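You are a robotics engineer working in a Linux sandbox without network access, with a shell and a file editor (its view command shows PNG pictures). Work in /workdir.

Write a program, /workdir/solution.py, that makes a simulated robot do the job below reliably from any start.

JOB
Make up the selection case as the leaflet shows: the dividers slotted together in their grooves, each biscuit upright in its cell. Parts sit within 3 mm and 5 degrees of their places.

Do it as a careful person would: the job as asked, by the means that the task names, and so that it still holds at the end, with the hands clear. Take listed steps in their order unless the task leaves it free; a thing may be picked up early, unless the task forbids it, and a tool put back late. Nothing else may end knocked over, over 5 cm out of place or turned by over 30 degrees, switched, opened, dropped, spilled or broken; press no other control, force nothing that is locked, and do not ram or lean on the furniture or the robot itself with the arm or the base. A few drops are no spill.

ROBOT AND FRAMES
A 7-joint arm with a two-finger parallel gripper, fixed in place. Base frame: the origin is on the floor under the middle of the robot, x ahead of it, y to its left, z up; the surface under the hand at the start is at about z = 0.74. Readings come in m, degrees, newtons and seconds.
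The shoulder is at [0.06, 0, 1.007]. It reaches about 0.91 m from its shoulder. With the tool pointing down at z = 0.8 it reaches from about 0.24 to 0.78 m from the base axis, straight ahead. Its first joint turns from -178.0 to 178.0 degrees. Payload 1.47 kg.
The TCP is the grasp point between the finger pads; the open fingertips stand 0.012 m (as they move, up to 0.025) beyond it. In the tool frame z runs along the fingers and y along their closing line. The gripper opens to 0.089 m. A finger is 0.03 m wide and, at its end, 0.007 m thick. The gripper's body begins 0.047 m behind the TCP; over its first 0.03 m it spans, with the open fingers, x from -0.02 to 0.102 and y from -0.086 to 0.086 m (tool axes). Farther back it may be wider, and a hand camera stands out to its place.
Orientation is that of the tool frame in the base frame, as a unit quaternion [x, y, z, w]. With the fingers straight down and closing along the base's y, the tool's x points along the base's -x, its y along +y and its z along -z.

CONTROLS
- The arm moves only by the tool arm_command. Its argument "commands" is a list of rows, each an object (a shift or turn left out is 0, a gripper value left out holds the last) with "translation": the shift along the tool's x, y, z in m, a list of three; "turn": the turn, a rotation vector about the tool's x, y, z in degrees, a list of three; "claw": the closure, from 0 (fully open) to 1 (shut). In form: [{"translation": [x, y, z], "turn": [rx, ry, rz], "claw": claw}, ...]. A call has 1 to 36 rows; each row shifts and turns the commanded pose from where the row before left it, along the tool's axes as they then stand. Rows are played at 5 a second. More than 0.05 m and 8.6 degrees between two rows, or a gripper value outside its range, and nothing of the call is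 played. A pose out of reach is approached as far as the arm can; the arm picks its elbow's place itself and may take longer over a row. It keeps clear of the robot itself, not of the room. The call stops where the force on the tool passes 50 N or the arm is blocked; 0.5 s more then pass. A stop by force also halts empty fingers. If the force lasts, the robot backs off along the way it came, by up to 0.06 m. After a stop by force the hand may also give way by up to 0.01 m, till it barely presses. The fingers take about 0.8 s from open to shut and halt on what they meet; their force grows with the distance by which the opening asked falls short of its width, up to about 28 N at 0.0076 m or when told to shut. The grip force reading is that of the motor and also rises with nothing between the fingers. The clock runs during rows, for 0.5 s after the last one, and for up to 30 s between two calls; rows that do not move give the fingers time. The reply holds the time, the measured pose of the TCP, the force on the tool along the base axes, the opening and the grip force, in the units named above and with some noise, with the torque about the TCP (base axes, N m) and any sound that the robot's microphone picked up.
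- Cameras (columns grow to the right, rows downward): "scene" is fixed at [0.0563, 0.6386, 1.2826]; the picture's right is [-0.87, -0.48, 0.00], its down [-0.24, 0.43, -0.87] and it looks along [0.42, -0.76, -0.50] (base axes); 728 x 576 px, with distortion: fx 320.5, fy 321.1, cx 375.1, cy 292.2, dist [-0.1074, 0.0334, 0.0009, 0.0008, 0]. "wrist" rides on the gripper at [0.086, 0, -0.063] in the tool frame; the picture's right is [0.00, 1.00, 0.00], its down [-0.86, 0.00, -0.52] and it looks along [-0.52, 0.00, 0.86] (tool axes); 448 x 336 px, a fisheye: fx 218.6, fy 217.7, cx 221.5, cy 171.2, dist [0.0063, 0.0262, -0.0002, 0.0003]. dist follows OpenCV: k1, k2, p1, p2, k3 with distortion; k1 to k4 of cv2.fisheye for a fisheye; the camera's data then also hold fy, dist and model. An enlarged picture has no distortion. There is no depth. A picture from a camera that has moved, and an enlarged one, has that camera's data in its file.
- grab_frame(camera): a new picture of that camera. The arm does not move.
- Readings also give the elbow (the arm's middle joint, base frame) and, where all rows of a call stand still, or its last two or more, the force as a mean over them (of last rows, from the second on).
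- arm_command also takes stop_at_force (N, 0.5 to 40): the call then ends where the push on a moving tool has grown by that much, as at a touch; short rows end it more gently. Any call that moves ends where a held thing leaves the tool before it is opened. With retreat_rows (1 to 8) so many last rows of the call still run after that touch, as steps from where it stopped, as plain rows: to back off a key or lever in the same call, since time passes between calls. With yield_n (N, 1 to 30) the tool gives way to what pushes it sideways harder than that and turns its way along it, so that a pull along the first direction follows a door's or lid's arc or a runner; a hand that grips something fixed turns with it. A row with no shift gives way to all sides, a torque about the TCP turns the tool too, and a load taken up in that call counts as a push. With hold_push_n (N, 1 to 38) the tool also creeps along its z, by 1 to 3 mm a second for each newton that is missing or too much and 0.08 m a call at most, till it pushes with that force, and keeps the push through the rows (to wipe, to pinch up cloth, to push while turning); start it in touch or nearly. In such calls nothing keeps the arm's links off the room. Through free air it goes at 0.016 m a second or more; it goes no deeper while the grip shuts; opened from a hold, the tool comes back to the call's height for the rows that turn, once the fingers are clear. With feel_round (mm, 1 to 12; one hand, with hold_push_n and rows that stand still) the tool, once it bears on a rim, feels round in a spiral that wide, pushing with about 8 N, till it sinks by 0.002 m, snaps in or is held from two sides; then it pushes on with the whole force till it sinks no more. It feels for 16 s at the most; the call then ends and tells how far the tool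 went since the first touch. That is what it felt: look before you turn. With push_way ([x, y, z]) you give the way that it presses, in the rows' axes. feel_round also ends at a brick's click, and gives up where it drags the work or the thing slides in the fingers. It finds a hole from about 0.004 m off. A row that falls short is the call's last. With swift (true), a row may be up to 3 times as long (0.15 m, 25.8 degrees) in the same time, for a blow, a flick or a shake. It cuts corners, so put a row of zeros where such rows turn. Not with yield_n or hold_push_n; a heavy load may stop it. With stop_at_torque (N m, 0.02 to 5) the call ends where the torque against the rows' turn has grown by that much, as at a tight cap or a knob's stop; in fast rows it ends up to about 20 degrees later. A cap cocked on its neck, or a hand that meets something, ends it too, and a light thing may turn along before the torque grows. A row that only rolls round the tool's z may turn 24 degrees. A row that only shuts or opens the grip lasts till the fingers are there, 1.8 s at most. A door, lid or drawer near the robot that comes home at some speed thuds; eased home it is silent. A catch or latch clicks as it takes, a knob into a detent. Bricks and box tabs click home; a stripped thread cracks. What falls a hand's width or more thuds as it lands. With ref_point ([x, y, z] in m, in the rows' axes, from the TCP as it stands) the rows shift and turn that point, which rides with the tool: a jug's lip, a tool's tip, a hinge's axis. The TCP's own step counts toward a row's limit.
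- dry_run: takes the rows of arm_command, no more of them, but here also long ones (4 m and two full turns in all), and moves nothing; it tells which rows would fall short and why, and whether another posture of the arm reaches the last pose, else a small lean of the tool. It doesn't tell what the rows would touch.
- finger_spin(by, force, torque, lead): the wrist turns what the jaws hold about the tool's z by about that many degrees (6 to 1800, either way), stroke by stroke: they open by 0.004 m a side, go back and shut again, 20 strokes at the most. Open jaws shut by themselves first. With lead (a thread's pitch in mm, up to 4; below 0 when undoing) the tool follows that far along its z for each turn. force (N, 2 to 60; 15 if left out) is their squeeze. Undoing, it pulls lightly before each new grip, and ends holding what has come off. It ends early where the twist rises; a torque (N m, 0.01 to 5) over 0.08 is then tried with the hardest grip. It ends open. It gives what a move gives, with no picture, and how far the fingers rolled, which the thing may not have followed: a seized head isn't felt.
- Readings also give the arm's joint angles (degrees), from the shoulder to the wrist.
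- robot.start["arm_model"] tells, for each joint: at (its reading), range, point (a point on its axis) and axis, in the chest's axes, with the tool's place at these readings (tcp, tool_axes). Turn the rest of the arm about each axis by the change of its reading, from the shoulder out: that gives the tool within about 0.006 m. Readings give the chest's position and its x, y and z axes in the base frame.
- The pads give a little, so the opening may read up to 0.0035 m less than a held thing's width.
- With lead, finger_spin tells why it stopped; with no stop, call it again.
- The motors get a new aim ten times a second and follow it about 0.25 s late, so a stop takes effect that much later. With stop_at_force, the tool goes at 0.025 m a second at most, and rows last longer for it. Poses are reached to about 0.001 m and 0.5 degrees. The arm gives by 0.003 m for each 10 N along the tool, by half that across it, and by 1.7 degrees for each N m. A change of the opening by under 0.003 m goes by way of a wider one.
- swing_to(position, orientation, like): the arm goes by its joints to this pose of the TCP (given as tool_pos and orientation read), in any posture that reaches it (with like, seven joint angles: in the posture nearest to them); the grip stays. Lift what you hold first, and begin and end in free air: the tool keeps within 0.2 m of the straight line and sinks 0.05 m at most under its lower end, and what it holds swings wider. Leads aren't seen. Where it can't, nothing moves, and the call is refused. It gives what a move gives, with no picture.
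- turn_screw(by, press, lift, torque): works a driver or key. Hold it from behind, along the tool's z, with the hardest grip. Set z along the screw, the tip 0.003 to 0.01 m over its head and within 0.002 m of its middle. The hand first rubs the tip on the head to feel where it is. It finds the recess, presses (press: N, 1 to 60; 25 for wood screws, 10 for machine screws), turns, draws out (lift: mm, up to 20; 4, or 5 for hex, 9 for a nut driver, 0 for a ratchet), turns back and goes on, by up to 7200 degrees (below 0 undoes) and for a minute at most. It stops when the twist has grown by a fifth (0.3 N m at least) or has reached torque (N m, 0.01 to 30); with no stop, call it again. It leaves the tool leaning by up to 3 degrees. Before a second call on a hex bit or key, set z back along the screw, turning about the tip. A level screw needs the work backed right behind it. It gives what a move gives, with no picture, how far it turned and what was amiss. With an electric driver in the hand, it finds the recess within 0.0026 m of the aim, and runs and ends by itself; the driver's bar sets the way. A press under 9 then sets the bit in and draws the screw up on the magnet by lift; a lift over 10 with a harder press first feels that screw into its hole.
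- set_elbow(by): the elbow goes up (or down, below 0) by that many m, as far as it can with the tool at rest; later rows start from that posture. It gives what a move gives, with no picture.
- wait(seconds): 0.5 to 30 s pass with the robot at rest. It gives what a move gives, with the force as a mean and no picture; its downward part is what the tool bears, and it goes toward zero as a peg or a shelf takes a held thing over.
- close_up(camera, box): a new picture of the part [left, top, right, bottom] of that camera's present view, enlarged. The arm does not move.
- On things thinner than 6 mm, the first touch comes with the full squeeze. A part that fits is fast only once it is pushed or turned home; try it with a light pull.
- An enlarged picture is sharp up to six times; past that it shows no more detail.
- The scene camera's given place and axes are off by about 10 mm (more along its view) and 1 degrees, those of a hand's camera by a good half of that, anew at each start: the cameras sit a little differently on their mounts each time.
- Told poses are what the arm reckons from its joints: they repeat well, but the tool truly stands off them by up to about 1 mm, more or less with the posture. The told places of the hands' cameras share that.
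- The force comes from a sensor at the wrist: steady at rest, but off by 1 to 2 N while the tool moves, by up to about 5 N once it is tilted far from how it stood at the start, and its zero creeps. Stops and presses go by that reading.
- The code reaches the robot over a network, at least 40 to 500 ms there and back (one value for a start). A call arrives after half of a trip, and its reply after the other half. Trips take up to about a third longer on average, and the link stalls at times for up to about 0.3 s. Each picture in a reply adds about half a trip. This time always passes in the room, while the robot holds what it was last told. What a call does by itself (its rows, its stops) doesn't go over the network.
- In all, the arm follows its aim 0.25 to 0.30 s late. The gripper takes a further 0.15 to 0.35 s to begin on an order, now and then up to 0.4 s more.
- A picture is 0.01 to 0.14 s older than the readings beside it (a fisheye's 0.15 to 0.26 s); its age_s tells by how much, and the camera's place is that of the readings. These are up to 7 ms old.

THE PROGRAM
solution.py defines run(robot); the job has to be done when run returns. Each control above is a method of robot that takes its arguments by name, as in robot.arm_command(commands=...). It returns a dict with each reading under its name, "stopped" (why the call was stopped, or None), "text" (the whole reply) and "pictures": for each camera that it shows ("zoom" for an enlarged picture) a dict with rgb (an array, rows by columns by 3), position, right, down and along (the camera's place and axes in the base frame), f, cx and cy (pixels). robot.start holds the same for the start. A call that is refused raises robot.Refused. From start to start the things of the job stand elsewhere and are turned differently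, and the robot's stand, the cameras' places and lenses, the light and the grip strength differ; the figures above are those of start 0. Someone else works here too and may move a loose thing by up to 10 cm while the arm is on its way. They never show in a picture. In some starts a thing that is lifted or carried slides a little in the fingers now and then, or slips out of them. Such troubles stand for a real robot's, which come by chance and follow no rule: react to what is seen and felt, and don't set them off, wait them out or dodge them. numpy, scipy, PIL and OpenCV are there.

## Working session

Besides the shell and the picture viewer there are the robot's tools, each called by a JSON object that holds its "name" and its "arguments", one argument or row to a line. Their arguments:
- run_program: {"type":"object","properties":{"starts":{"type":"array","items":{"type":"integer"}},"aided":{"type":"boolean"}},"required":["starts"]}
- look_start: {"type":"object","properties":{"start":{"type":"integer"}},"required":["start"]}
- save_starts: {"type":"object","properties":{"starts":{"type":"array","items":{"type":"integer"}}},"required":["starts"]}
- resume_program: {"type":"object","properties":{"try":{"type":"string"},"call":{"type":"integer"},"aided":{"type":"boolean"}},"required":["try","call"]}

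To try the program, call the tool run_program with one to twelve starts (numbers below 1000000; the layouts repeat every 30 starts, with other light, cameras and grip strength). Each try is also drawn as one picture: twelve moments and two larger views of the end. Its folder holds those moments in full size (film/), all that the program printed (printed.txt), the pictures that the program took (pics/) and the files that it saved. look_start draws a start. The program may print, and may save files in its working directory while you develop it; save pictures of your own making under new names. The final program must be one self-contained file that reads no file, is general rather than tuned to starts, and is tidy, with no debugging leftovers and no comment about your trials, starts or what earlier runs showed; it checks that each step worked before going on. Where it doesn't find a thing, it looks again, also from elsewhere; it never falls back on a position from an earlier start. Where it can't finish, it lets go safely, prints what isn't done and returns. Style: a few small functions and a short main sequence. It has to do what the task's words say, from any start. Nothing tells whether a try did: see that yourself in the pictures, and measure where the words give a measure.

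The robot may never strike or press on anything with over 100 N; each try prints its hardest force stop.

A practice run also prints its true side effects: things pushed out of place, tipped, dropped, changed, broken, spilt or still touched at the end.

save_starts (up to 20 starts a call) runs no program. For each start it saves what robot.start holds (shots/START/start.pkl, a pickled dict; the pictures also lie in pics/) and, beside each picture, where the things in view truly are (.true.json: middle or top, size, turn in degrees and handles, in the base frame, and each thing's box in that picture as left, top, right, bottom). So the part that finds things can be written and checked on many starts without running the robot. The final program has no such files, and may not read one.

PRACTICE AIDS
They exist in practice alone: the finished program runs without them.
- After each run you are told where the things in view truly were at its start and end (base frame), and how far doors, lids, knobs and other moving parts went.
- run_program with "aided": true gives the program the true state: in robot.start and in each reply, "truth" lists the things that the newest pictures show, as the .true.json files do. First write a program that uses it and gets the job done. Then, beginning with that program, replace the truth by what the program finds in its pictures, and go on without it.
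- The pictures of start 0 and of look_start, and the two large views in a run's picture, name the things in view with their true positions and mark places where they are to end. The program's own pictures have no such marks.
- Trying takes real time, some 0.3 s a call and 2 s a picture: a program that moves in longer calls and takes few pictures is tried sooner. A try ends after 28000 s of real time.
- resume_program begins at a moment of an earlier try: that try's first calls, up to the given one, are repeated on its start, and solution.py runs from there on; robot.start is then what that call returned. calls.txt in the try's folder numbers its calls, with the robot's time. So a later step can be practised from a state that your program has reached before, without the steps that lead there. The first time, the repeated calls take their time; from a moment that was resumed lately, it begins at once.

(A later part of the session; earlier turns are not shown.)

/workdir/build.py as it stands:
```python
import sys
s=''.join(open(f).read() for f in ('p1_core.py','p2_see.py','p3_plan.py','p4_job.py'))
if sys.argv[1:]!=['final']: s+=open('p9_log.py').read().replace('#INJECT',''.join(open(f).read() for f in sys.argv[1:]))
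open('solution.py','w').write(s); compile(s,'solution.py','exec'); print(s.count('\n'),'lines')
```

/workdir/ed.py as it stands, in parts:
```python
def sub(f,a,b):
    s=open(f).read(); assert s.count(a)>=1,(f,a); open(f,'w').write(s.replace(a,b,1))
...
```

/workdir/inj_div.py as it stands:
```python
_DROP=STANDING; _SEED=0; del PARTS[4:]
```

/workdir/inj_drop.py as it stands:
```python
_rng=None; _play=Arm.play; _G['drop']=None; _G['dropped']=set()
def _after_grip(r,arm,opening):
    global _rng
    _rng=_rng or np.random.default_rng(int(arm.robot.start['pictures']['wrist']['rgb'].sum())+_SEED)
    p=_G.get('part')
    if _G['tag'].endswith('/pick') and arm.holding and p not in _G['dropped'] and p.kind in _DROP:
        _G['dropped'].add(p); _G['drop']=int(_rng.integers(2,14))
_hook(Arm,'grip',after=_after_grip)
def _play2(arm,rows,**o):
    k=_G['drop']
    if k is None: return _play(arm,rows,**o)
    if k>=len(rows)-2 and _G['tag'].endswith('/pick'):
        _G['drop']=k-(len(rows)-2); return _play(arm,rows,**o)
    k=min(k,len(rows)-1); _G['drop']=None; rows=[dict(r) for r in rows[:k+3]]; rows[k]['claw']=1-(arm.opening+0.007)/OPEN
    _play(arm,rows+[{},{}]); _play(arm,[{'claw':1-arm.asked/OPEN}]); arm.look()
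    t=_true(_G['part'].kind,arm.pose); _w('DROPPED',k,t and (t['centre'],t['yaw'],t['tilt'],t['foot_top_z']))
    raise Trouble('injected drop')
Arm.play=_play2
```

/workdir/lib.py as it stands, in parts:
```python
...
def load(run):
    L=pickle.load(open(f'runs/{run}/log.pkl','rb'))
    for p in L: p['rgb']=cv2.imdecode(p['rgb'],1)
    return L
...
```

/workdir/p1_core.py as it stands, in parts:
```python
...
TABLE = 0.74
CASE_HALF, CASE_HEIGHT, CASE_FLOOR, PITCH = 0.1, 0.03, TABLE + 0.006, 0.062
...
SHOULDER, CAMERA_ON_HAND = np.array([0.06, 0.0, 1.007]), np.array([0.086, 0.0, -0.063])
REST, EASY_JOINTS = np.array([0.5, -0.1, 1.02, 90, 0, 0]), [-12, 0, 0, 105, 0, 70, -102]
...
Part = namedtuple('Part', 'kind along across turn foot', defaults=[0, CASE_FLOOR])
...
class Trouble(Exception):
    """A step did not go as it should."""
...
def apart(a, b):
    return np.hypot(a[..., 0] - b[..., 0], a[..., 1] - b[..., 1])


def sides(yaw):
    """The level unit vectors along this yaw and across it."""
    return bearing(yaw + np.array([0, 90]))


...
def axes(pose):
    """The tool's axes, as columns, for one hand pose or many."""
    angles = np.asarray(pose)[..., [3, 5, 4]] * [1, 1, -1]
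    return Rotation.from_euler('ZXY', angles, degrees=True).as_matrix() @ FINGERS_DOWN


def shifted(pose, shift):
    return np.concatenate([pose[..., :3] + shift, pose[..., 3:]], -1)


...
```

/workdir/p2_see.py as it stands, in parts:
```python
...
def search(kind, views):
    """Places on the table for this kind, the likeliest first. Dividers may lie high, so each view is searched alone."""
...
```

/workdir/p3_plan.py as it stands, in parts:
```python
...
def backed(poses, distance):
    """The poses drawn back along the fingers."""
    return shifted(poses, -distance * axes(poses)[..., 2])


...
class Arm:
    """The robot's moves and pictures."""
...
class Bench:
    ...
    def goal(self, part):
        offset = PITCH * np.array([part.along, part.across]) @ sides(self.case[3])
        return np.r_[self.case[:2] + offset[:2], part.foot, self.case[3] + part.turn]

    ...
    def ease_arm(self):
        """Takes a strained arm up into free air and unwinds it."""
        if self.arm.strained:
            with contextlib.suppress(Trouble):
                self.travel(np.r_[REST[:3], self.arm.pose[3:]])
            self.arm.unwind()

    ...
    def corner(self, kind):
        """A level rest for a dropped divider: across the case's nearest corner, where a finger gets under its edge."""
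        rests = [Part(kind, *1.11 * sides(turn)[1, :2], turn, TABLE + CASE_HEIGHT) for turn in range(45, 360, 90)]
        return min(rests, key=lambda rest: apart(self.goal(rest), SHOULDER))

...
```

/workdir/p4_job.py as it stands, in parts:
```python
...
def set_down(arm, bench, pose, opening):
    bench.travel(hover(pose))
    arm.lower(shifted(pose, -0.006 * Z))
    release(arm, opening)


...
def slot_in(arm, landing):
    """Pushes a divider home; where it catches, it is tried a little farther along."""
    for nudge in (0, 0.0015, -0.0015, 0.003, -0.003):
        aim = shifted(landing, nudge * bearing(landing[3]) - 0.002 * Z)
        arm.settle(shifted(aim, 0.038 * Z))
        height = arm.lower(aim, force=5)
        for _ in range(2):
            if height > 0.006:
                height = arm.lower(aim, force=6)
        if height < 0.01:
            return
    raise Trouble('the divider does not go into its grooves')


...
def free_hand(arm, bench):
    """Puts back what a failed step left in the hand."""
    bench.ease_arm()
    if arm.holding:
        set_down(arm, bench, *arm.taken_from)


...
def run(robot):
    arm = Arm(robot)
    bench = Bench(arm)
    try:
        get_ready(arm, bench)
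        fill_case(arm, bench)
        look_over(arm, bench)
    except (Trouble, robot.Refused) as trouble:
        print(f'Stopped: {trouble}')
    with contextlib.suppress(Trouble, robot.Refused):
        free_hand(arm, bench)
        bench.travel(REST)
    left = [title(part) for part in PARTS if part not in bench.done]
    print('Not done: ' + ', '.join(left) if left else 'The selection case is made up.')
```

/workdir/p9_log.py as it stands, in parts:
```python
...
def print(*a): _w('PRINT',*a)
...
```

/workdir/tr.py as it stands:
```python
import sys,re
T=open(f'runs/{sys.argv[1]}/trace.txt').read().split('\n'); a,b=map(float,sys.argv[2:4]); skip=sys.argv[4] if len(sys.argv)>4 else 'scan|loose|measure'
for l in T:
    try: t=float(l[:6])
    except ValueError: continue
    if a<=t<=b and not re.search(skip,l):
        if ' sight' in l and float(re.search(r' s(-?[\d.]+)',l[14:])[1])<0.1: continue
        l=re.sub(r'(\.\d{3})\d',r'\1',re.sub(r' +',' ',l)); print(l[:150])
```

```bash
cd /workdir && python3 - <<'E'
import glob,re
n=0
for f in sorted(glob.glob('runs/02[0-8]*/trace.txt')+glob.glob('runs/01[6-9]*/trace.txt')):
    T=open(f).read().split('\n'); div=False
    for i,l in enumerate(T):
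        if 'INSTALL' in l: div='cream' in l or 'black' in l
        if div and ' measure' in l and ' install case' in l and ' lower' in T[i+1]:
            h=[];j=i+1
            while ' lower' in T[j]: h.append(float(re.search(r'\[(.*?)\]',T[j])[1].split()[2])); j+=1
            n+=1
            if len(h)>1:
                s=next((x for x in T[j:] if 'SITS' in x),'')
                print(f.split('/')[1],l[:7],h,s[8:60])
print(n)
E
grep -n "" runs/028_start65/calls.txt | sed -n '208,222p' | cut -c1-150; cat inj_elbow.py | head -30
```

```text
018_start60   89.3  [25.1, 20.3, 20.0, 20.2, 20.2, 20.1, 19.7, 19.5, 19.5, 20.1, 20.1, 20.1, 19.2, 19.1, 19.3]  SITS True cream [-0.1  0.2  1.7] s0.43
018_start60  167.0  [26.0, 20.4, 20.0, 20.3, 20.3, 20.2, 19.9, 19.8, 19.8, 20.2, 20.2, 20.2, 19.3, 19.0, 18.4]  SITS True cream [-0.1  0.2  1.7] s0.43
018_start60  243.4  [23.7, 18.6, 18.6, 18.6, 18.6, 18.6, 18.5, 18.5, 18.5, 18.7, 18.7, 18.7, 17.7, 17.0, 16.4]  SITS True cream [-0.1  0.2  1.7] s0.43
018_start60  325.7  [7.9, 7.8, 7.8]  SITS True cream [-0.1  0.2  1.7] s0.43
018_start60  799.1  [16.5, 16.3, 15.9, 26.2, 25.1, 23.9, 15.7, 15.6, 15.6, 24.5, 17.9, 17.9, 28.3, 14.2, 14.0] 
018_start60  880.9  [16.1, 16.0, 16.1, 23.5, 19.2, 17.0, 13.5, 13.3, 13.4, 19.1, 16.5, 16.4, 18.9, 13.1, 13.1] 
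018_start60  963.0  [16.7, 13.8, 13.6, 18.7, 15.3, 14.8, 12.5, 12.3, 12.3, 16.0, 15.7, 16.1, 12.5, 12.4, 12.4] 
018_start60 1046.9  [18.2, 18.2, 18.2, 18.1, 18.1, 18.0, 18.2, 18.2, 18.0, 23.6, 18.0, 18.2, 19.2, 18.1, 17.7] 
018_start60 1130.2  [17.1, 16.2, 16.2, 22.6, 20.6, 17.9, 13.4, 13.3, 13.4, 17.6, 17.0, 16.7, 12.7, 12.7, 12.4] 
018_start60 1211.8  [17.4, 17.1, 16.9, 24.3, 22.0, 19.8, 14.0, 13.6, 13.5, 18.6, 17.2, 17.3, 12.6, 12.4, 12.5] 
018_start60 1292.6  [16.2, 16.3, 15.9, 22.9, 20.9, 19.8, 14.0, 13.4, 12.6, 18.6, 16.7, 16.0, 11.5, 11.5, 11.4] 
018_start60 1376.1  [17.8, 16.6, 15.8, 21.5, 19.6, 16.5, 13.2, 13.1, 12.9, 17.6, 18.0, 17.8, 12.8, 12.6, 12.9] 
018_start61  131.5  [9.6, 7.5, 7.4]  SITS True cream [ 0.5 -0.3  0.5] s0.31
018_start61  233.7  [8.8, 8.9, 8.8]  SITS True cream [-0.4 -0.3  1. ] s0.35
018_start62  245.2  [8.6, 8.7, 9.2]  SITS True cream [ 0.1 -0.1  0. ] s0.45
018_start62  360.1  [25.9, 20.2, 20.3, 20.0, 20.0, 20.0, 20.4, 20.4, 20.0, 19.3, 19.3, 19.1, 20.0, 20.0, 20.1]  SITS False fallen cream [-4.3 -3.  -8.1] s0.42
018_start62  487.6  [9.4, 9.3, 8.0]  SITS True cream [0.1 0.  0.5] s0.48
018_start62  572.7  [10.9, 1.4]  SITS True black [-0.8 -0.2  0. ] s0.39
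018_start63  180.1  [17.9, 14.1, 13.9, 14.5, 13.0, 12.3, 14.1, 14.0, 14.0, 12.3, 11.9, 10.1, 17.0, 13.8, 13.6]  SITS True cream [-0.1 -0.2  1. ] s0.36
018_start63  261.8  [18.5, 16.7, 13.7, 13.7, 12.9, 11.6, 13.6, 13.1, 12.9, 12.0, 10.8, 10.4, 15.2, 13.6, 12.4]  SITS True cream [-0.1 -0.2  1. ] s0.36
018_start63  343.1  [18.1, 16.0, 15.5, 15.0, 13.6, 12.4, 12.8, 12.8, 12.8, 12.3, 10.8, 8.4]  SITS True cream [-0.1 -0.2  1. ] s0.36
018_start64  129.3  [20.2, 20.1, 20.4, 20.4, 20.2, 20.2, 20.3, 20.3, 20.2, 20.1, 19.8, 19.8, 20.2, 20.2, 20.2]  SITS True fallen cream [-1.7  0.2  5. ] s0.40
018_start64  210.7  [25.1, 20.6, 18.5, 17.2, 14.5, 14.8, 14.6, 14.6, 14.6, 14.9, 15.0, 15.0, 14.5, 14.4, 14.4]  SITS True fallen cream [-1.7  0.2  5. ] s0.40
018_start64  316.5  [24.8, 24.8, 24.8, 24.9, 24.6, 24.6, 24.2, 24.1, 24.2, 25.1, 25.1, 25.0, 23.3, 22.2, 18.0]  SITS False fallen cream [-4.4 -3.3 -7.8] s0.41
018_start64  463.9  [7.6, 7.4, 7.4]  SITS True cream [-0.2 -0.4  0.5] s0.43
018_start64  564.2  [9.1, 9.0, 9.0]  SITS True cream [-0.3 -0.4  0.5] s0.37
018_start66  144.9  [15.4, 13.6]  SITS False fallen cream [-5.1  4.9 -7.4] s0.35
018_start66  200.6  [15.5, 13.7]  SITS False fallen cream [-3.8  4.1 -7.4] s0.33
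018_start66  257.0  [15.8, 15.7]  SITS False fallen cream [-3.2  4.8 -6.6] s0.33
018_start66  313.6  [16.9, 16.8]  SITS False fallen cream [-2.9  4.1 -6.7] s0.37
018_start66  368.0  [16.5, 16.1]  SITS False fallen cream [-4.3  5.  -6.2] s0.34
018_start66  434.3  [13.2, 12.0]  SITS False fallen cream [-5.6  6.1 -6.6] s0.35
018_start66  489.2  [16.6, 15.3]  SITS False fallen cream [-5.3  5.6 -6.7] s0.31
018_start66  545.7  [14.6, 12.2]  SITS False fallen cream [-9.1  4.6 -6.3] s0.35
018_start66  600.9  [15.4, 13.0]  SITS False fallen cream [-9.1  4.9 -6.2] s0.34
018_start66  657.0  [17.3, 15.3] 
020_start60   96.8  [32.2, 31.8, 30.4, 28.4, 26.8, 24.4, 20.0, 20.4, 20.3, 21.1, 20.7, 20.9, 20.1, 20.0, 20.0] 
022_start60   95.4  [26.7, 16.8, 16.0, 15.7, 15.8, 15.8, 15.9, 15.9, 15.9, 15.8, 15.8, 15.8, 15.4, 15.4, 15.6]  SITS True fallen cream [ 0.4 -0.7  0.7] s0.40
022_start64  505.7  [6.2, 5.5]  SITS True black [-0.9 -0.4  0. ] s0.38
022_start68  289.9  [15.9, 0.0]  SITS True cream [-0.4  0.2  1.3] s0.28
022_start68  456.5  [23.9, 2.3]  SITS True black [ 1.5 -0.3 -0.5] s0.49
023_start100  176.9  [11.3, 1.7]  SITS True black [-0.9 -0.8  1.3] s0.34
023_start101  124.0  [9.9, 1.2]  SITS True black [-0.7 -0.7 -0.5] s0.42
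023_start90   52.5  [25.2, 3.0]  SITS True cream [0.3 0.3 0.4] s0.44
023_start90  116.5  [9.8, 1.0]  SITS True black [-0.9  0.  -1.1] s0.37
023_start94  122.5  [10.6, 1.2]  SITS True black [-0.6 -0.1 -0.7] s0.33
023_start97   50.2  [23.5, 1.8]  SITS True cream [-0.3  0.2  0.5] s0.43
024_start108   83.1  [24.6, 2.8]  SITS True cream [-1.2  0.5  0.5] s0.20
024_start108  153.8  [10.2, 10.0, 0.4]  SITS True black [ 1.  -0.3 -0.8] s0.48
024_start109   81.3  [24.3, 2.5]  SITS True cream [-0.  -0.7 -0.7] s0.45
024_start31  135.5  [13.3, 4.4]  SITS True black [-1.  -1.2 -0.2] s0.35
024_start31  175.3  [11.6, 7.8, 7.1]  SITS True black [-1.1 -0.3  0. ] s0.30
024_start37   49.6  [25.1, 26.0, 3.0]  SITS True cream [-1.  -0.3  0. ] s0.39
024_start37   84.3  [24.6, 3.6]  SITS True cream [-0.6 -0.7 -0.7] s0.44
024_start46  122.1  [12.8, 2.7]  SITS True black [-0.7 -0.3  0. ] s0.43
026_start128  106.9  [24.3, 13.6, 13.4, 14.2, 14.2, 14.5, 11.6, 10.0, 5.9]  SITS True cream [ 5.5 -0.4  1. ] s0.29
026_start135  123.2  [6.5, 3.1]  SITS True black [-1.1 -0.3 -1.1] s0.35
028_start60  269.7  [22.8, 12.0, 2.2]  SITS True black [-1.4 -1.3 -0.7] s0.43
028_start64  249.8  [13.5, 0.2]  SITS True cream [ 0.5 -0.4  1. ] s0.39
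028_start64  587.0  [14.3, 12.7, 6.3]  SITS False black [-0.3 -0.2 14.2] s0.47
028_start65  153.7  [17.4, 1.1]  SITS True cream [-1.   0.2  1.6] s0.48
028_start66  538.3  [24.8, 2.7]  SITS True black [-0.7 -0.5 -0.7] s0.38
028_start68  353.3  [15.9, 13.7, 13.5, 14.0, 13.9, 12.7, 13.9, 13.0, 12.2, 13.7, 13.3, 12.2, 13.6, 12.8, 11.6]  SITS False black [ 3.4 11.4 27.8] s0.47
225
208:208 396.4 s arm_command
209:209 397.9 s arm_command
210:210 398.2 s grab_frame
211:211 401.4 s arm_command
212:212 402.8 s arm_command
213:213 404.4 s arm_command
214:214 405.9 s arm_command
215:215 409.4 s arm_command
216:216 411.0 s arm_command
217:217 412.8 s arm_command
218:218 418.5 s arm_command
219:219 418.8 s grab_frame
220:220 420.7 s arm_command
221:221 424.4 s arm_command
222:222 427.8 s arm_command
def run(robot):
    print(robot.start['joint angles'],robot.start['tool_pos'])
    for by in (0.1,0.3):
        try: r=robot.set_elbow(by=by); print(r['time_s'],r['joint angles'],r['tool_pos'],r['stopped'],r['text'][-150:])
        except robot.Refused as e: print(e)
```

```bash
cd /workdir && python3 - <<'E'
import glob,re,numpy as np
z=[];ln=[]
for f in sorted(glob.glob('runs/02[3-8]*/trace.txt')):
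    for l in open(f):
        m=re.search(r'tri \d+ (cream|black) \[(.*?)\] s([\d.]+) err \[(.*?)\] dyaw (\S+) tilt (\d+)',l)
        if m:
            p=np.array(m[2].split(),float); e=np.array(m[4].split(),float)
            if abs(p[2]*1e3-e[2]-748)<0.6 and m[6]=='0' and float(m[3])>0.16 and np.hypot(*e[:2])<30:
                z.append(e[2]); a=np.radians(p[3]); d=e[0]*np.cos(a)+e[1]*np.sin(a); ln.append(d)
                if abs(d)>1.8 or e[2]>2: print(f.split('/')[1],l[:140].strip())
z=np.array(z);print(len(z),z.mean(),z.std(),z.max(),np.std(ln))
E
python3 tr.py 026_start128 70 160 'sight.*fallen|loose' | cut -c1-150 | head -14
```

```text
023_start91 37.4   tri 7 cream [ 0.5329  0.4924  0.7503 83.3   ] s0.37 err [-0.1 -1.6  2.3] dyaw 0.3 tilt 0
023_start98 77.8   tri 13 cream [  0.6119   0.3991   0.7485 -87.4   ] s0.37 err [-0.1 -1.9  0.5] dyaw -0.4 tilt 0
024_start31 119.1   tri 19 black [ 0.6518  0.4797  0.7506 83.65  ] s0.36 err [-0.2 -0.3  2.6] dyaw -0.4 tilt 0
024_start34 181.4   tri 31 black [  0.592    0.3458   0.748  -59.9   ] s0.45 err [-1.   1.8  0. ] dyaw 0.1 tilt 0
027_start108 240.7   tri 51 black [  0.6081   0.4786   0.748  -60.5   ] s0.36 err [-0.9  1.6  0. ] dyaw 0.5 tilt 0
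028_start65 180.5   tri 22 cream [ 0.506   0.4579  0.7503 84.35  ] s0.44 err [-1.  -0.1  2.3] dyaw 0.4 tilt 0
145 0.21793103448275863 0.9775880921954696 2.6 0.7695524453509587
 88.6 sight 12 cream [ 0.612 0.399 0.748 -87.65 ] s0.35 err [ 0.4 -1.1 0. ] dyaw 0.3 tilt 0
 90.4 tri 13 cream [ 0.612 0.399 0.749 -87.65 ] s0.35 err [ 0.5 -1.2 1. ] dyaw 0.3 tilt 0
 97.6 lower [-0. 0.6 -0.8] [0.3, 0.0, 0.0]
 100.8 picked [ 0.612 0.400 0.780 92.106 -0. 0. ] 0.003 21.1
 106.9 measure 15 install case [ 0.499 0.165 0.74 -1.35 ] s0.44 err [ 0.6 -0.6 0. ] dyaw -0.3 tilt 0
 111.7 lower [-0.2 0.1 24.3] [0.3, 0.2, -0.3]
 113.8 lower [-0.2 0.6 13.6] [-0.1, 0.0, 0.4]
 115.0 lower [-0.3 0.7 13.4] [-0.4, 0.2, 0.4]
 120.6 lower [ 0.6 0.2 14.2] [-0.3, -0.3, 1.2]
 121.8 lower [ 0.6 -0.2 14.2] [-0.4, 0.0, 0.7]
 123.0 lower [ 0.6 0.1 14.5] [-0.1, -0.2, 1.1]
 128.7 lower [ 0.9 0.5 11.6] [0.0, 0.0, 0.7]
 130.1 lower [ 0.1 0.2 10. ] [0.5, 0.0, -0.2]
 131.7 lower [0.9 0.2 5.9] [0.1, 0.1, -0.2]
```

```bash
cd /workdir && cat > inj_elbow.py <<'E'
def run(robot):
    arm=Arm(robot); _print(arm.pose,arm.reading['joint angles'])
    def sw(p,like):
        p=np.array(p,float)
        try:
            r=robot.swing_to(position=p[:3].tolist(),like=like,orientation=Rotation.from_matrix(axes(p)).as_quat().tolist()); _print(p,r['time_s'],r['joint angles'],r['stopped']); return True
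        except robot.Refused as e: _print(p,'REFUSED',e)
    sw(REST,EASY_JOINTS)
    for roll in (30,45,60,70):
        p=np.r_[REST[:5],roll]; p=backed(shifted(p,0.2468*Z),-0.2468)
        if sw(p,EASY_JOINTS): break
    sw(REST,EASY_JOINTS)
    raise SystemExit
E
sed -i 's/    raise SystemExit//' inj_elbow.py; python3 build.py inj_elbow.py
```

```text
1177 lines
```

{"name": "resume_program", "arguments": {
  "try": "028_start65",
  "call": 221,
  "aided": true
}}

```text
start 65: the program ran to its end; ended at 426 s after 6 calls; force stops 0; side effects: sel divider2 is still touched; picture: runs/029_start65/film.png
truly, at the start (base frame, m): selection case middle [0.596, 0.208, 0.755], turned -90.0 degrees; cream divider middle [0.468, 0.462, 0.76], turned -97.0 degrees; cream divider middle [0.508, 0.457, 0.76], turned -97.0 degrees; black divider middle [0.548, 0.453, 0.76], turned -97.0 degrees; black divider middle [0.588, 0.448, 0.76], turned -97.0 degrees; iced gem middle [0.439, 0.187, 0.754], turned 117.0 degrees; chocolate cup middle [0.331, 0.026, 0.754], turned 0.0 degrees; pistachio macaron middle [0.852, -0.17, 0.754], turned -107.0 degrees; jam drop middle [0.563, -0.135, 0.757], turned -44.0 degrees; lemon round middle [0.69, -0.106, 0.757], turned -84.0 degrees; jam drop middle [0.363, 0.123, 0.754], turned 131.0 degrees; pistachio macaron middle [0.669, 0.03, 0.757], turned 11.0 degrees; chocolate cup middle [0.521, -0.009, 0.757], turned 5.0 degrees; iced gem middle [0.419, -0.05, 0.754], turned 12.0 degrees; baking tray middle [0.594, -0.045, 0.744], turned -90.0 degrees
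truly, at the end (base frame, m): selection case middle [0.596, 0.208, 0.755], turned -90.0 degrees; cream divider middle [0.565, 0.207, 0.758], turned 90.0 degrees; cream divider middle [0.627, 0.207, 0.758], turned -90.0 degrees; black divider middle [0.499, -0.1, 1.011], turned -180.0 degrees; black divider middle [0.586, 0.45, 0.76], turned -96.0 degrees; iced gem middle [0.439, 0.187, 0.754], turned 117.0 degrees; chocolate cup middle [0.331, 0.026, 0.754], turned 0.0 degrees; pistachio macaron middle [0.852, -0.17, 0.754], turned -107.0 degrees; jam drop middle [0.563, -0.135, 0.757], turned -44.0 degrees; lemon round middle [0.69, -0.106, 0.757], turned -84.0 degrees; jam drop middle [0.363, 0.123, 0.754], turned 131.0 degrees; pistachio macaron middle [0.669, 0.03, 0.757], turned 11.0 degrees; chocolate cup middle [0.521, -0.009, 0.757], turned 5.0 degrees; iced gem middle [0.419, -0.05, 0.754], turned 12.0 degrees; baking tray middle [0.594, -0.045, 0.744], turned -90.0 degrees
[ 0.5006 -0.1003  1.0207 -0.0003  0.3438 -0.1146] [-47.5, 36.6, 61.5, 75.5, 148.2, -85.4, -168.9]
[ 0.5  -0.1   1.02 90.    0.    0.  ] REFUSED it found no way there; nothing moved
[ 0.3766 -0.1     1.0531 90.      0.     30.    ] REFUSED it found no way there; nothing moved
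[ 0.3255 -0.1     1.0923 90.      0.     45.    ] REFUSED it found no way there; nothing moved
[ 0.2863 -0.1     1.1434 90.      0.     60.    ] REFUSED it found no way there; nothing moved
[ 0.2681 -0.1     1.1824 90.      0.     70.    ] REFUSED it found no way there; nothing moved
[ 0.5  -0.1   1.02 90.    0.    0.  ] REFUSED it found no way there; nothing moved
```

```bash
cd /workdir && sed -i 's/(30,45,60,70)/(-30,-45,-60,-70,-80)/' inj_elbow.py; python3 build.py inj_elbow.py
```

```text
1177 lines
```

{"name": "resume_program", "arguments": {
  "try": "028_start65",
  "call": 221,
  "aided": true
}}

```text
start 65: the program ran to its end; ended at 427 s after 7 calls; force stops 0; side effects: sel divider2 is still touched; picture: runs/030_start65/film.png
truly, at the start (base frame, m): selection case middle [0.596, 0.208, 0.755], turned -90.0 degrees; cream divider middle [0.468, 0.462, 0.76], turned -97.0 degrees; cream divider middle [0.508, 0.457, 0.76], turned -97.0 degrees; black divider middle [0.548, 0.453, 0.76], turned -97.0 degrees; black divider middle [0.588, 0.448, 0.76], turned -97.0 degrees; iced gem middle [0.439, 0.187, 0.754], turned 117.0 degrees; chocolate cup middle [0.331, 0.026, 0.754], turned 0.0 degrees; pistachio macaron middle [0.852, -0.17, 0.754], turned -107.0 degrees; jam drop middle [0.563, -0.135, 0.757], turned -44.0 degrees; lemon round middle [0.69, -0.106, 0.757], turned -84.0 degrees; jam drop middle [0.363, 0.123, 0.754], turned 131.0 degrees; pistachio macaron middle [0.669, 0.03, 0.757], turned 11.0 degrees; chocolate cup middle [0.521, -0.009, 0.757], turned 5.0 degrees; iced gem middle [0.419, -0.05, 0.754], turned 12.0 degrees; baking tray middle [0.594, -0.045, 0.744], turned -90.0 degrees
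truly, at the end (base frame, m): selection case middle [0.596, 0.208, 0.755], turned -90.0 degrees; cream divider middle [0.565, 0.207, 0.758], turned 90.0 degrees; cream divider middle [0.627, 0.207, 0.758], turned -90.0 degrees; black divider middle [0.499, -0.101, 1.01], turned 180.0 degrees; black divider middle [0.586, 0.45, 0.76], turned -96.0 degrees; iced gem middle [0.439, 0.187, 0.754], turned 117.0 degrees; chocolate cup middle [0.331, 0.026, 0.754], turned 0.0 degrees; pistachio macaron middle [0.852, -0.17, 0.754], turned -107.0 degrees; jam drop middle [0.563, -0.135, 0.757], turned -44.0 degrees; lemon round middle [0.69, -0.106, 0.757], turned -84.0 degrees; jam drop middle [0.363, 0.123, 0.754], turned 131.0 degrees; pistachio macaron middle [0.669, 0.03, 0.757], turned 11.0 degrees; chocolate cup middle [0.521, -0.009, 0.757], turned 5.0 degrees; iced gem middle [0.419, -0.05, 0.754], turned 12.0 degrees; baking tray middle [0.594, -0.045, 0.744], turned -90.0 degrees
[ 0.5005 -0.1008  1.0202 -0.0003  0.3438 -0.1146] [-47.6, 36.8, 61.8, 75.5, 147.9, -85.5, -168.7]
[ 0.5  -0.1   1.02 90.    0.    0.  ] REFUSED it found no way there; nothing moved
[  0.6234  -0.1      1.0531  90.       0.     -30.    ] REFUSED it found no way there; nothing moved
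[  0.6745  -0.1      1.0923  90.       0.     -45.    ] REFUSED it found no way there; nothing moved
[  0.7137  -0.1      1.1434  90.       0.     -60.    ] REFUSED it found no way there; nothing moved
[  0.7319  -0.1      1.1824  90.       0.     -70.    ] REFUSED it found no way there; nothing moved
[  0.7431  -0.1      1.2239  90.       0.     -80.    ] REFUSED it found no way there; nothing moved
[ 0.5  -0.1   1.02 90.    0.    0.  ] REFUSED it found no way there; nothing moved
```

```bash
cd /workdir && cat > fk.py <<'E'
import pickle,glob,numpy as np
from scipy.spatial.transform import Rotation as R
S=pickle.load(open(sorted(glob.glob('shots/*/start.pkl'))[0],'rb')); M=S['arm_model']
J=M['joints'] if 'joints' in M else None
def fk(q):
    p=np.array(M['tcp'],float); A=np.array(M['tool_axes'],float).T
    for j,a in reversed(list(zip(J,q))):
        r=R.from_rotvec(np.radians(a-j['at'])*np.array(j['axis'])).as_matrix(); p=j['point']+r@(p-j['point']); A=r@A
    return p+[0,0,1.007],A
if __name__=='__main__':
    np.set_printoptions(precision=3,suppress=True)
    print([j['range'] for j in J])
    a=np.array([-47.6,36.8,61.8,75.5,147.9,-85.5,-168.7])
    for b in ([-12,0,0,105,0,70,-102],[-12,0,0,105,0,10,-102],[-12,0,0,105,90,-5,-170]):
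        P=np.array([fk(q)[0] for q in np.linspace(a,b,11)]); L=np.linspace(P[0],P[-1],11); print(P[0],P[-1],np.linalg.norm(P-L,axis=1).max(),P[:,2].min())
E
python3 fk.py; grep -h -A1 UNWIND runs/02[3-8]*/trace.txt | grep -v '^ *0.0' | grep -E 'UNWIND|REFUSED' | cut -c1-130 | uniq | head -30
```

```text
 544.7 UNWIND [-97.1, 44.1, 107.8, 111.0, -41.6, 86.5, -64.6]
 432.3 UNWIND [57.4, -13.4, -64.4, 113.9, -12.6, 72.3, 77.7]
 221.0 UNWIND [123.3, 7.2, -138.4, 113.9, 4.9, 71.5, 13.4]
 221.9 UNWIND [-125.8, 12.1, 117.9, 113.8, -11.1, 72.0, -13.8]
 243.9 UNWIND [-44.9, -6.3, 30.5, 114.2, 3.3, 71.1, -45.4]
 264.9 UNWIND [84.7, 22.6, -107.9, 112.8, 21.8, 75.6, -25.6]
 695.3 UNWIND [13.2, 30.9, -43.4, 74.4, -159.0, -82.6, 87.1]
 104.6 UNWIND [  0.5   -0.1    1.02 -40.03  55.32  -0.02] [79.9, -12.9, -59.2, 138.7, 93.4, -54.9, -60.7]
 136.4 UNWIND [  0.5   -0.1    1.02 -40.06  55.12   0.07] [-20.4, -27.9, 11.0, 151.1, -72.9, 21.6, 94.0]
 167.3 UNWIND [  0.5   -0.1    1.02 -19.99  55.15   0.04] [17.3, -19.8, -7.5, 149.9, 85.5, -26.1, -68.6]
 283.6 UNWIND [ 0.5  -0.1   1.02 -0.1  62.01  0.06] [-148.0, 36.1, 137.9, 165.2, 21.3, -20.6, -42.4]
 317.9 UNWIND [ 0.5  -0.1   1.02 -0.06 61.85 -0.1 ] [-136.3, 40.7, 135.1, 161.5, 47.5, -24.7, -67.0]
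 389.6 UNWIND [ 0.5  -0.1   1.02  0.1  62.01 -0.06] [-138.1, 40.2, 135.5, 162.0, 44.4, -23.7, -64.3]
 493.9 UNWIND [ 0.5  -0.1   1.02  0.26 62.16 -0.02] [-13.0, -27.2, 3.9, 150.1, 117.9, 10.6, -121.3]
 525.1 UNWIND [ 0.5  -0.1   1.02 -0.16 62.1  -0.04] [-137.5, 40.2, 135.4, 162.3, 44.5, -24.4, -63.8]
 648.3 UNWIND [ 0.5  -0.1   1.02 -0.14 62.26  0.22] [-22.7, -16.4, -13.4, 158.3, -61.0, -33.5, 34.7]
 648.3 PRINT REFUSED SWING
 657.2 UNWIND [  0.5   -0.1    1.02 -20.59  15.44  -0.12] [46.2, 44.7, -97.5, 97.7, -127.1, -77.1, 145.0]
 708.9 UNWIND [ 0.5  -0.1   1.02 -0.12 61.85 -0.2 ] [-34.3, -16.0, -2.8, 157.5, -63.9, -35.5, 38.5]
 741.5 UNWIND [ 0.5  -0.1   1.02  0.06 61.85  0.1 ] [-22.3, -16.5, -14.1, 158.3, -62.3, -33.2, 35.3]
  54.8 UNWIND [  0.5   -0.1    1.02 -79.95  54.66   0.01] [118.2, 20.7, -114.4, 130.7, -42.6, 58.8, 106.6]
  87.8 UNWIND [  0.5   -0.1    1.02 -80.09  55.05  -0.13] [107.4, 35.1, -107.8, 132.5, -27.1, 50.7, 95.3]
 120.9 UNWIND [  0.5   -0.1    1.02 -89.89  54.83   0.03] [97.7, 34.1, -98.5, 124.5, -24.1, 61.3, 99.9]
 152.9 UNWIND [  0.5   -0.1    1.02 -89.93  54.91  -0.04] [98.3, 31.6, -98.2, 124.3, -26.9, 62.5, 102.0]
 185.8 UNWIND [  0.5   -0.1    1.02 -80.17  55.04  -0.27] [113.2, 25.2, -110.6, 131.0, -38.2, 56.3, 103.5]
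 219.2 UNWIND [  0.5   -0.1    1.02 -80.06  54.76  -0.03] [109.1, 31.7, -108.7, 131.9, -30.7, 52.4, 98.1]
 292.8 UNWIND [ 0.5  -0.1   1.02 -0.   62.26  0.  ] [14.5, -26.7, -42.3, 163.9, -33.3, -22.3, 3.8]
 323.2 UNWIND [ 0.5  -0.1   1.02 -0.04 61.85  0.16] [-123.0, 49.9, 128.8, 157.6, 63.7, -34.1, -87.1]
 423.9 UNWIND [ 0.5  -0.1   1.02 -0.   62.1   0.  ] [-160.8, 29.9, 137.0, 165.2, -20.2, -20.5, -7.9]
 458.0 UNWIND [ 0.5  -0.1   1.02 -0.18 62.1   0.37] [-137.2, 40.4, 134.9, 162.1, 44.5, -24.3, -64.0]Traceback (most recent call last):
  File "/workdir/fk.py", line 12, in <module>
    print([j['range'] for j in J])
                               ^
TypeError: 'NoneType' object is not iterable
```

```bash
cd /workdir && python3 -c "
import pickle,glob
S=pickle.load(open(sorted(glob.glob('shots/*/start.pkl'))[0],'rb')); print(str(S['arm_model'])[:1300])"
```

```text
{'at': [-40.39, -3.87, 1.96, 106.14, 0.12, 77.7, 141.49], 'range': [[-175.0, 175.0], [-116.0, 118.0], [-175.0, 175.0], [-3.0, 181.0], [-175.0, 175.0], [-95.0, 178.0], [-175.0, 175.0]], 'point': [[0.06, 0.0, 0.0], [0.06, 0.0, 0.0], [0.0449, 0.0128, 0.2923], [0.086, -0.0197, 0.2959], [0.361, -0.238, 0.2988], [0.361, -0.238, 0.2988], [0.4206, -0.2853, 0.2018]], 'axis': [[0.0, 0.0, 1.0], [0.648, 0.7617, 0.0], [-0.0514, 0.0437, 0.9977], [0.6216, 0.7833, -0.0023], [0.7651, -0.6078, -0.2126], [0.622, 0.783, -0.0002], [0.0003, -0.0005, -1.0]], 'slides': [False, False, False, False, False, False, False], 'tcp': [0.4206, -0.2854, 0.052], 'tool_axes': [[-1.0, -0.0008, -0.0003], [-0.0008, 1.0, -0.0005], [0.0003, -0.0005, -1.0]]}
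```

```bash
cd /workdir && sed -i "s/^J=.*/J=[dict(at=a,range=r,point=np.array(p),axis=x) for a,r,p,x in zip(M['at'],M['range'],M['point'],M['axis'])]/" fk.py && python3 fk.py && python3 - <<'E'
from fk import *
np.set_printoptions(precision=3,suppress=True)
for a in ([13.2, 30.9, -43.4, 74.4, -159.0, -82.6, 87.1],[46.2, 44.7, -97.5, 97.7, -127.1, -77.1, 145.0],[-22.7, -16.4, -13.4, 158.3, -61.0, -33.5, 34.7],[-22.3, -16.5, -14.1, 158.3, -62.3, -33.2, 35.3]):
    P=np.array([fk(q)[0] for q in np.linspace(a,[-12,0,0,105,0,70,-102],11)]); L=np.linspace(P[0],P[-1],11); print(P[0],P[-1],np.linalg.norm(P-L,axis=1).max(),P[:,2].min())
E
```

```text
[[-175.0, 175.0], [-116.0, 118.0], [-175.0, 175.0], [-3.0, 181.0], [-175.0, 175.0], [-95.0, 178.0], [-175.0, 175.0]]
[ 0.5   -0.101  1.02 ] [ 0.55  -0.104  1.047] 0.30056079719774526 1.0162577589406763
[ 0.5   -0.101  1.02 ] [ 0.705 -0.137  1.251] 0.18580372427529834 1.0199259213954162
[ 0.5   -0.101  1.02 ] [ 0.66  -0.227  1.224] 0.08100955265481481 1.0106736810948744
[ 0.5   -0.099  1.02 ] [ 0.55  -0.104  1.047] 0.30697793167117293 1.0197222110539643
[ 0.5  -0.1   1.02] [ 0.55  -0.104  1.047] 0.25660735191186307 1.006130676731793
[ 0.501 -0.101  1.02 ] [ 0.55  -0.104  1.047] 0.12999333440606345 1.020370442712108
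[ 0.499 -0.1    1.018] [ 0.55  -0.104  1.047] 0.13183752654070313 1.0179999195776686
```

```bash
cd /workdir && cp p1_core.py p2_see.py p3_plan.py p4_job.py old/ 2>/dev/null; python3 - <<'E'
from ed import *
sub('p3_plan.py','''        """A level rest for a dropped divider: across the case's nearest corner, where a finger gets under its edge."""
        rests = [Part(kind, *1.11 * sides(turn)[1, :2], turn, TABLE + CASE_HEIGHT) for turn in range(45, 360, 90)]
        return min(rests, key=lambda rest: apart(self.goal(rest), SHOULDER))''','''        """A level rest for a dropped divider, where a finger gets under its edge: across the case's second nearest
        corner, since at the nearest one the hand would be in line with the forearm."""
        rests = [Part(kind, *1.11 * sides(turn)[1, :2], turn, TABLE + CASE_HEIGHT) for turn in range(45, 360, 90)]
        return sorted(rests, key=lambda rest: apart(self.goal(rest), SHOULDER))[1]''')
sub('p4_job.py','''        if height < 0.01:
            return
    raise Trouble('the divider does not go into its grooves')
''','''        if height < 0.01:
            break
''')
sub('p4_job.py','''    """Puts back what a failed step left in the hand."""
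    bench.ease_arm()
    if arm.holding:
        set_down(arm, bench, *arm.taken_from)
''','''    """Puts back what a failed step left in the hand; an arm that stays strained does so without turning it."""
    bench.ease_arm()
    if arm.holding:
        pose, opening = arm.taken_from
        set_down(arm, bench, np.r_[pose[:3], arm.pose[3:]] if arm.strained else pose, opening)
        bench.ease_arm()
''')
sub('p4_job.py','''    except (Trouble, robot.Refused) as trouble:
        print''','''    except Exception as trouble:  # whatever it is, the hand still has to be freed and taken clear
        print''')
E
python3 build.py inj_div.py inj_drop.py
```

```text
1185 lines
```

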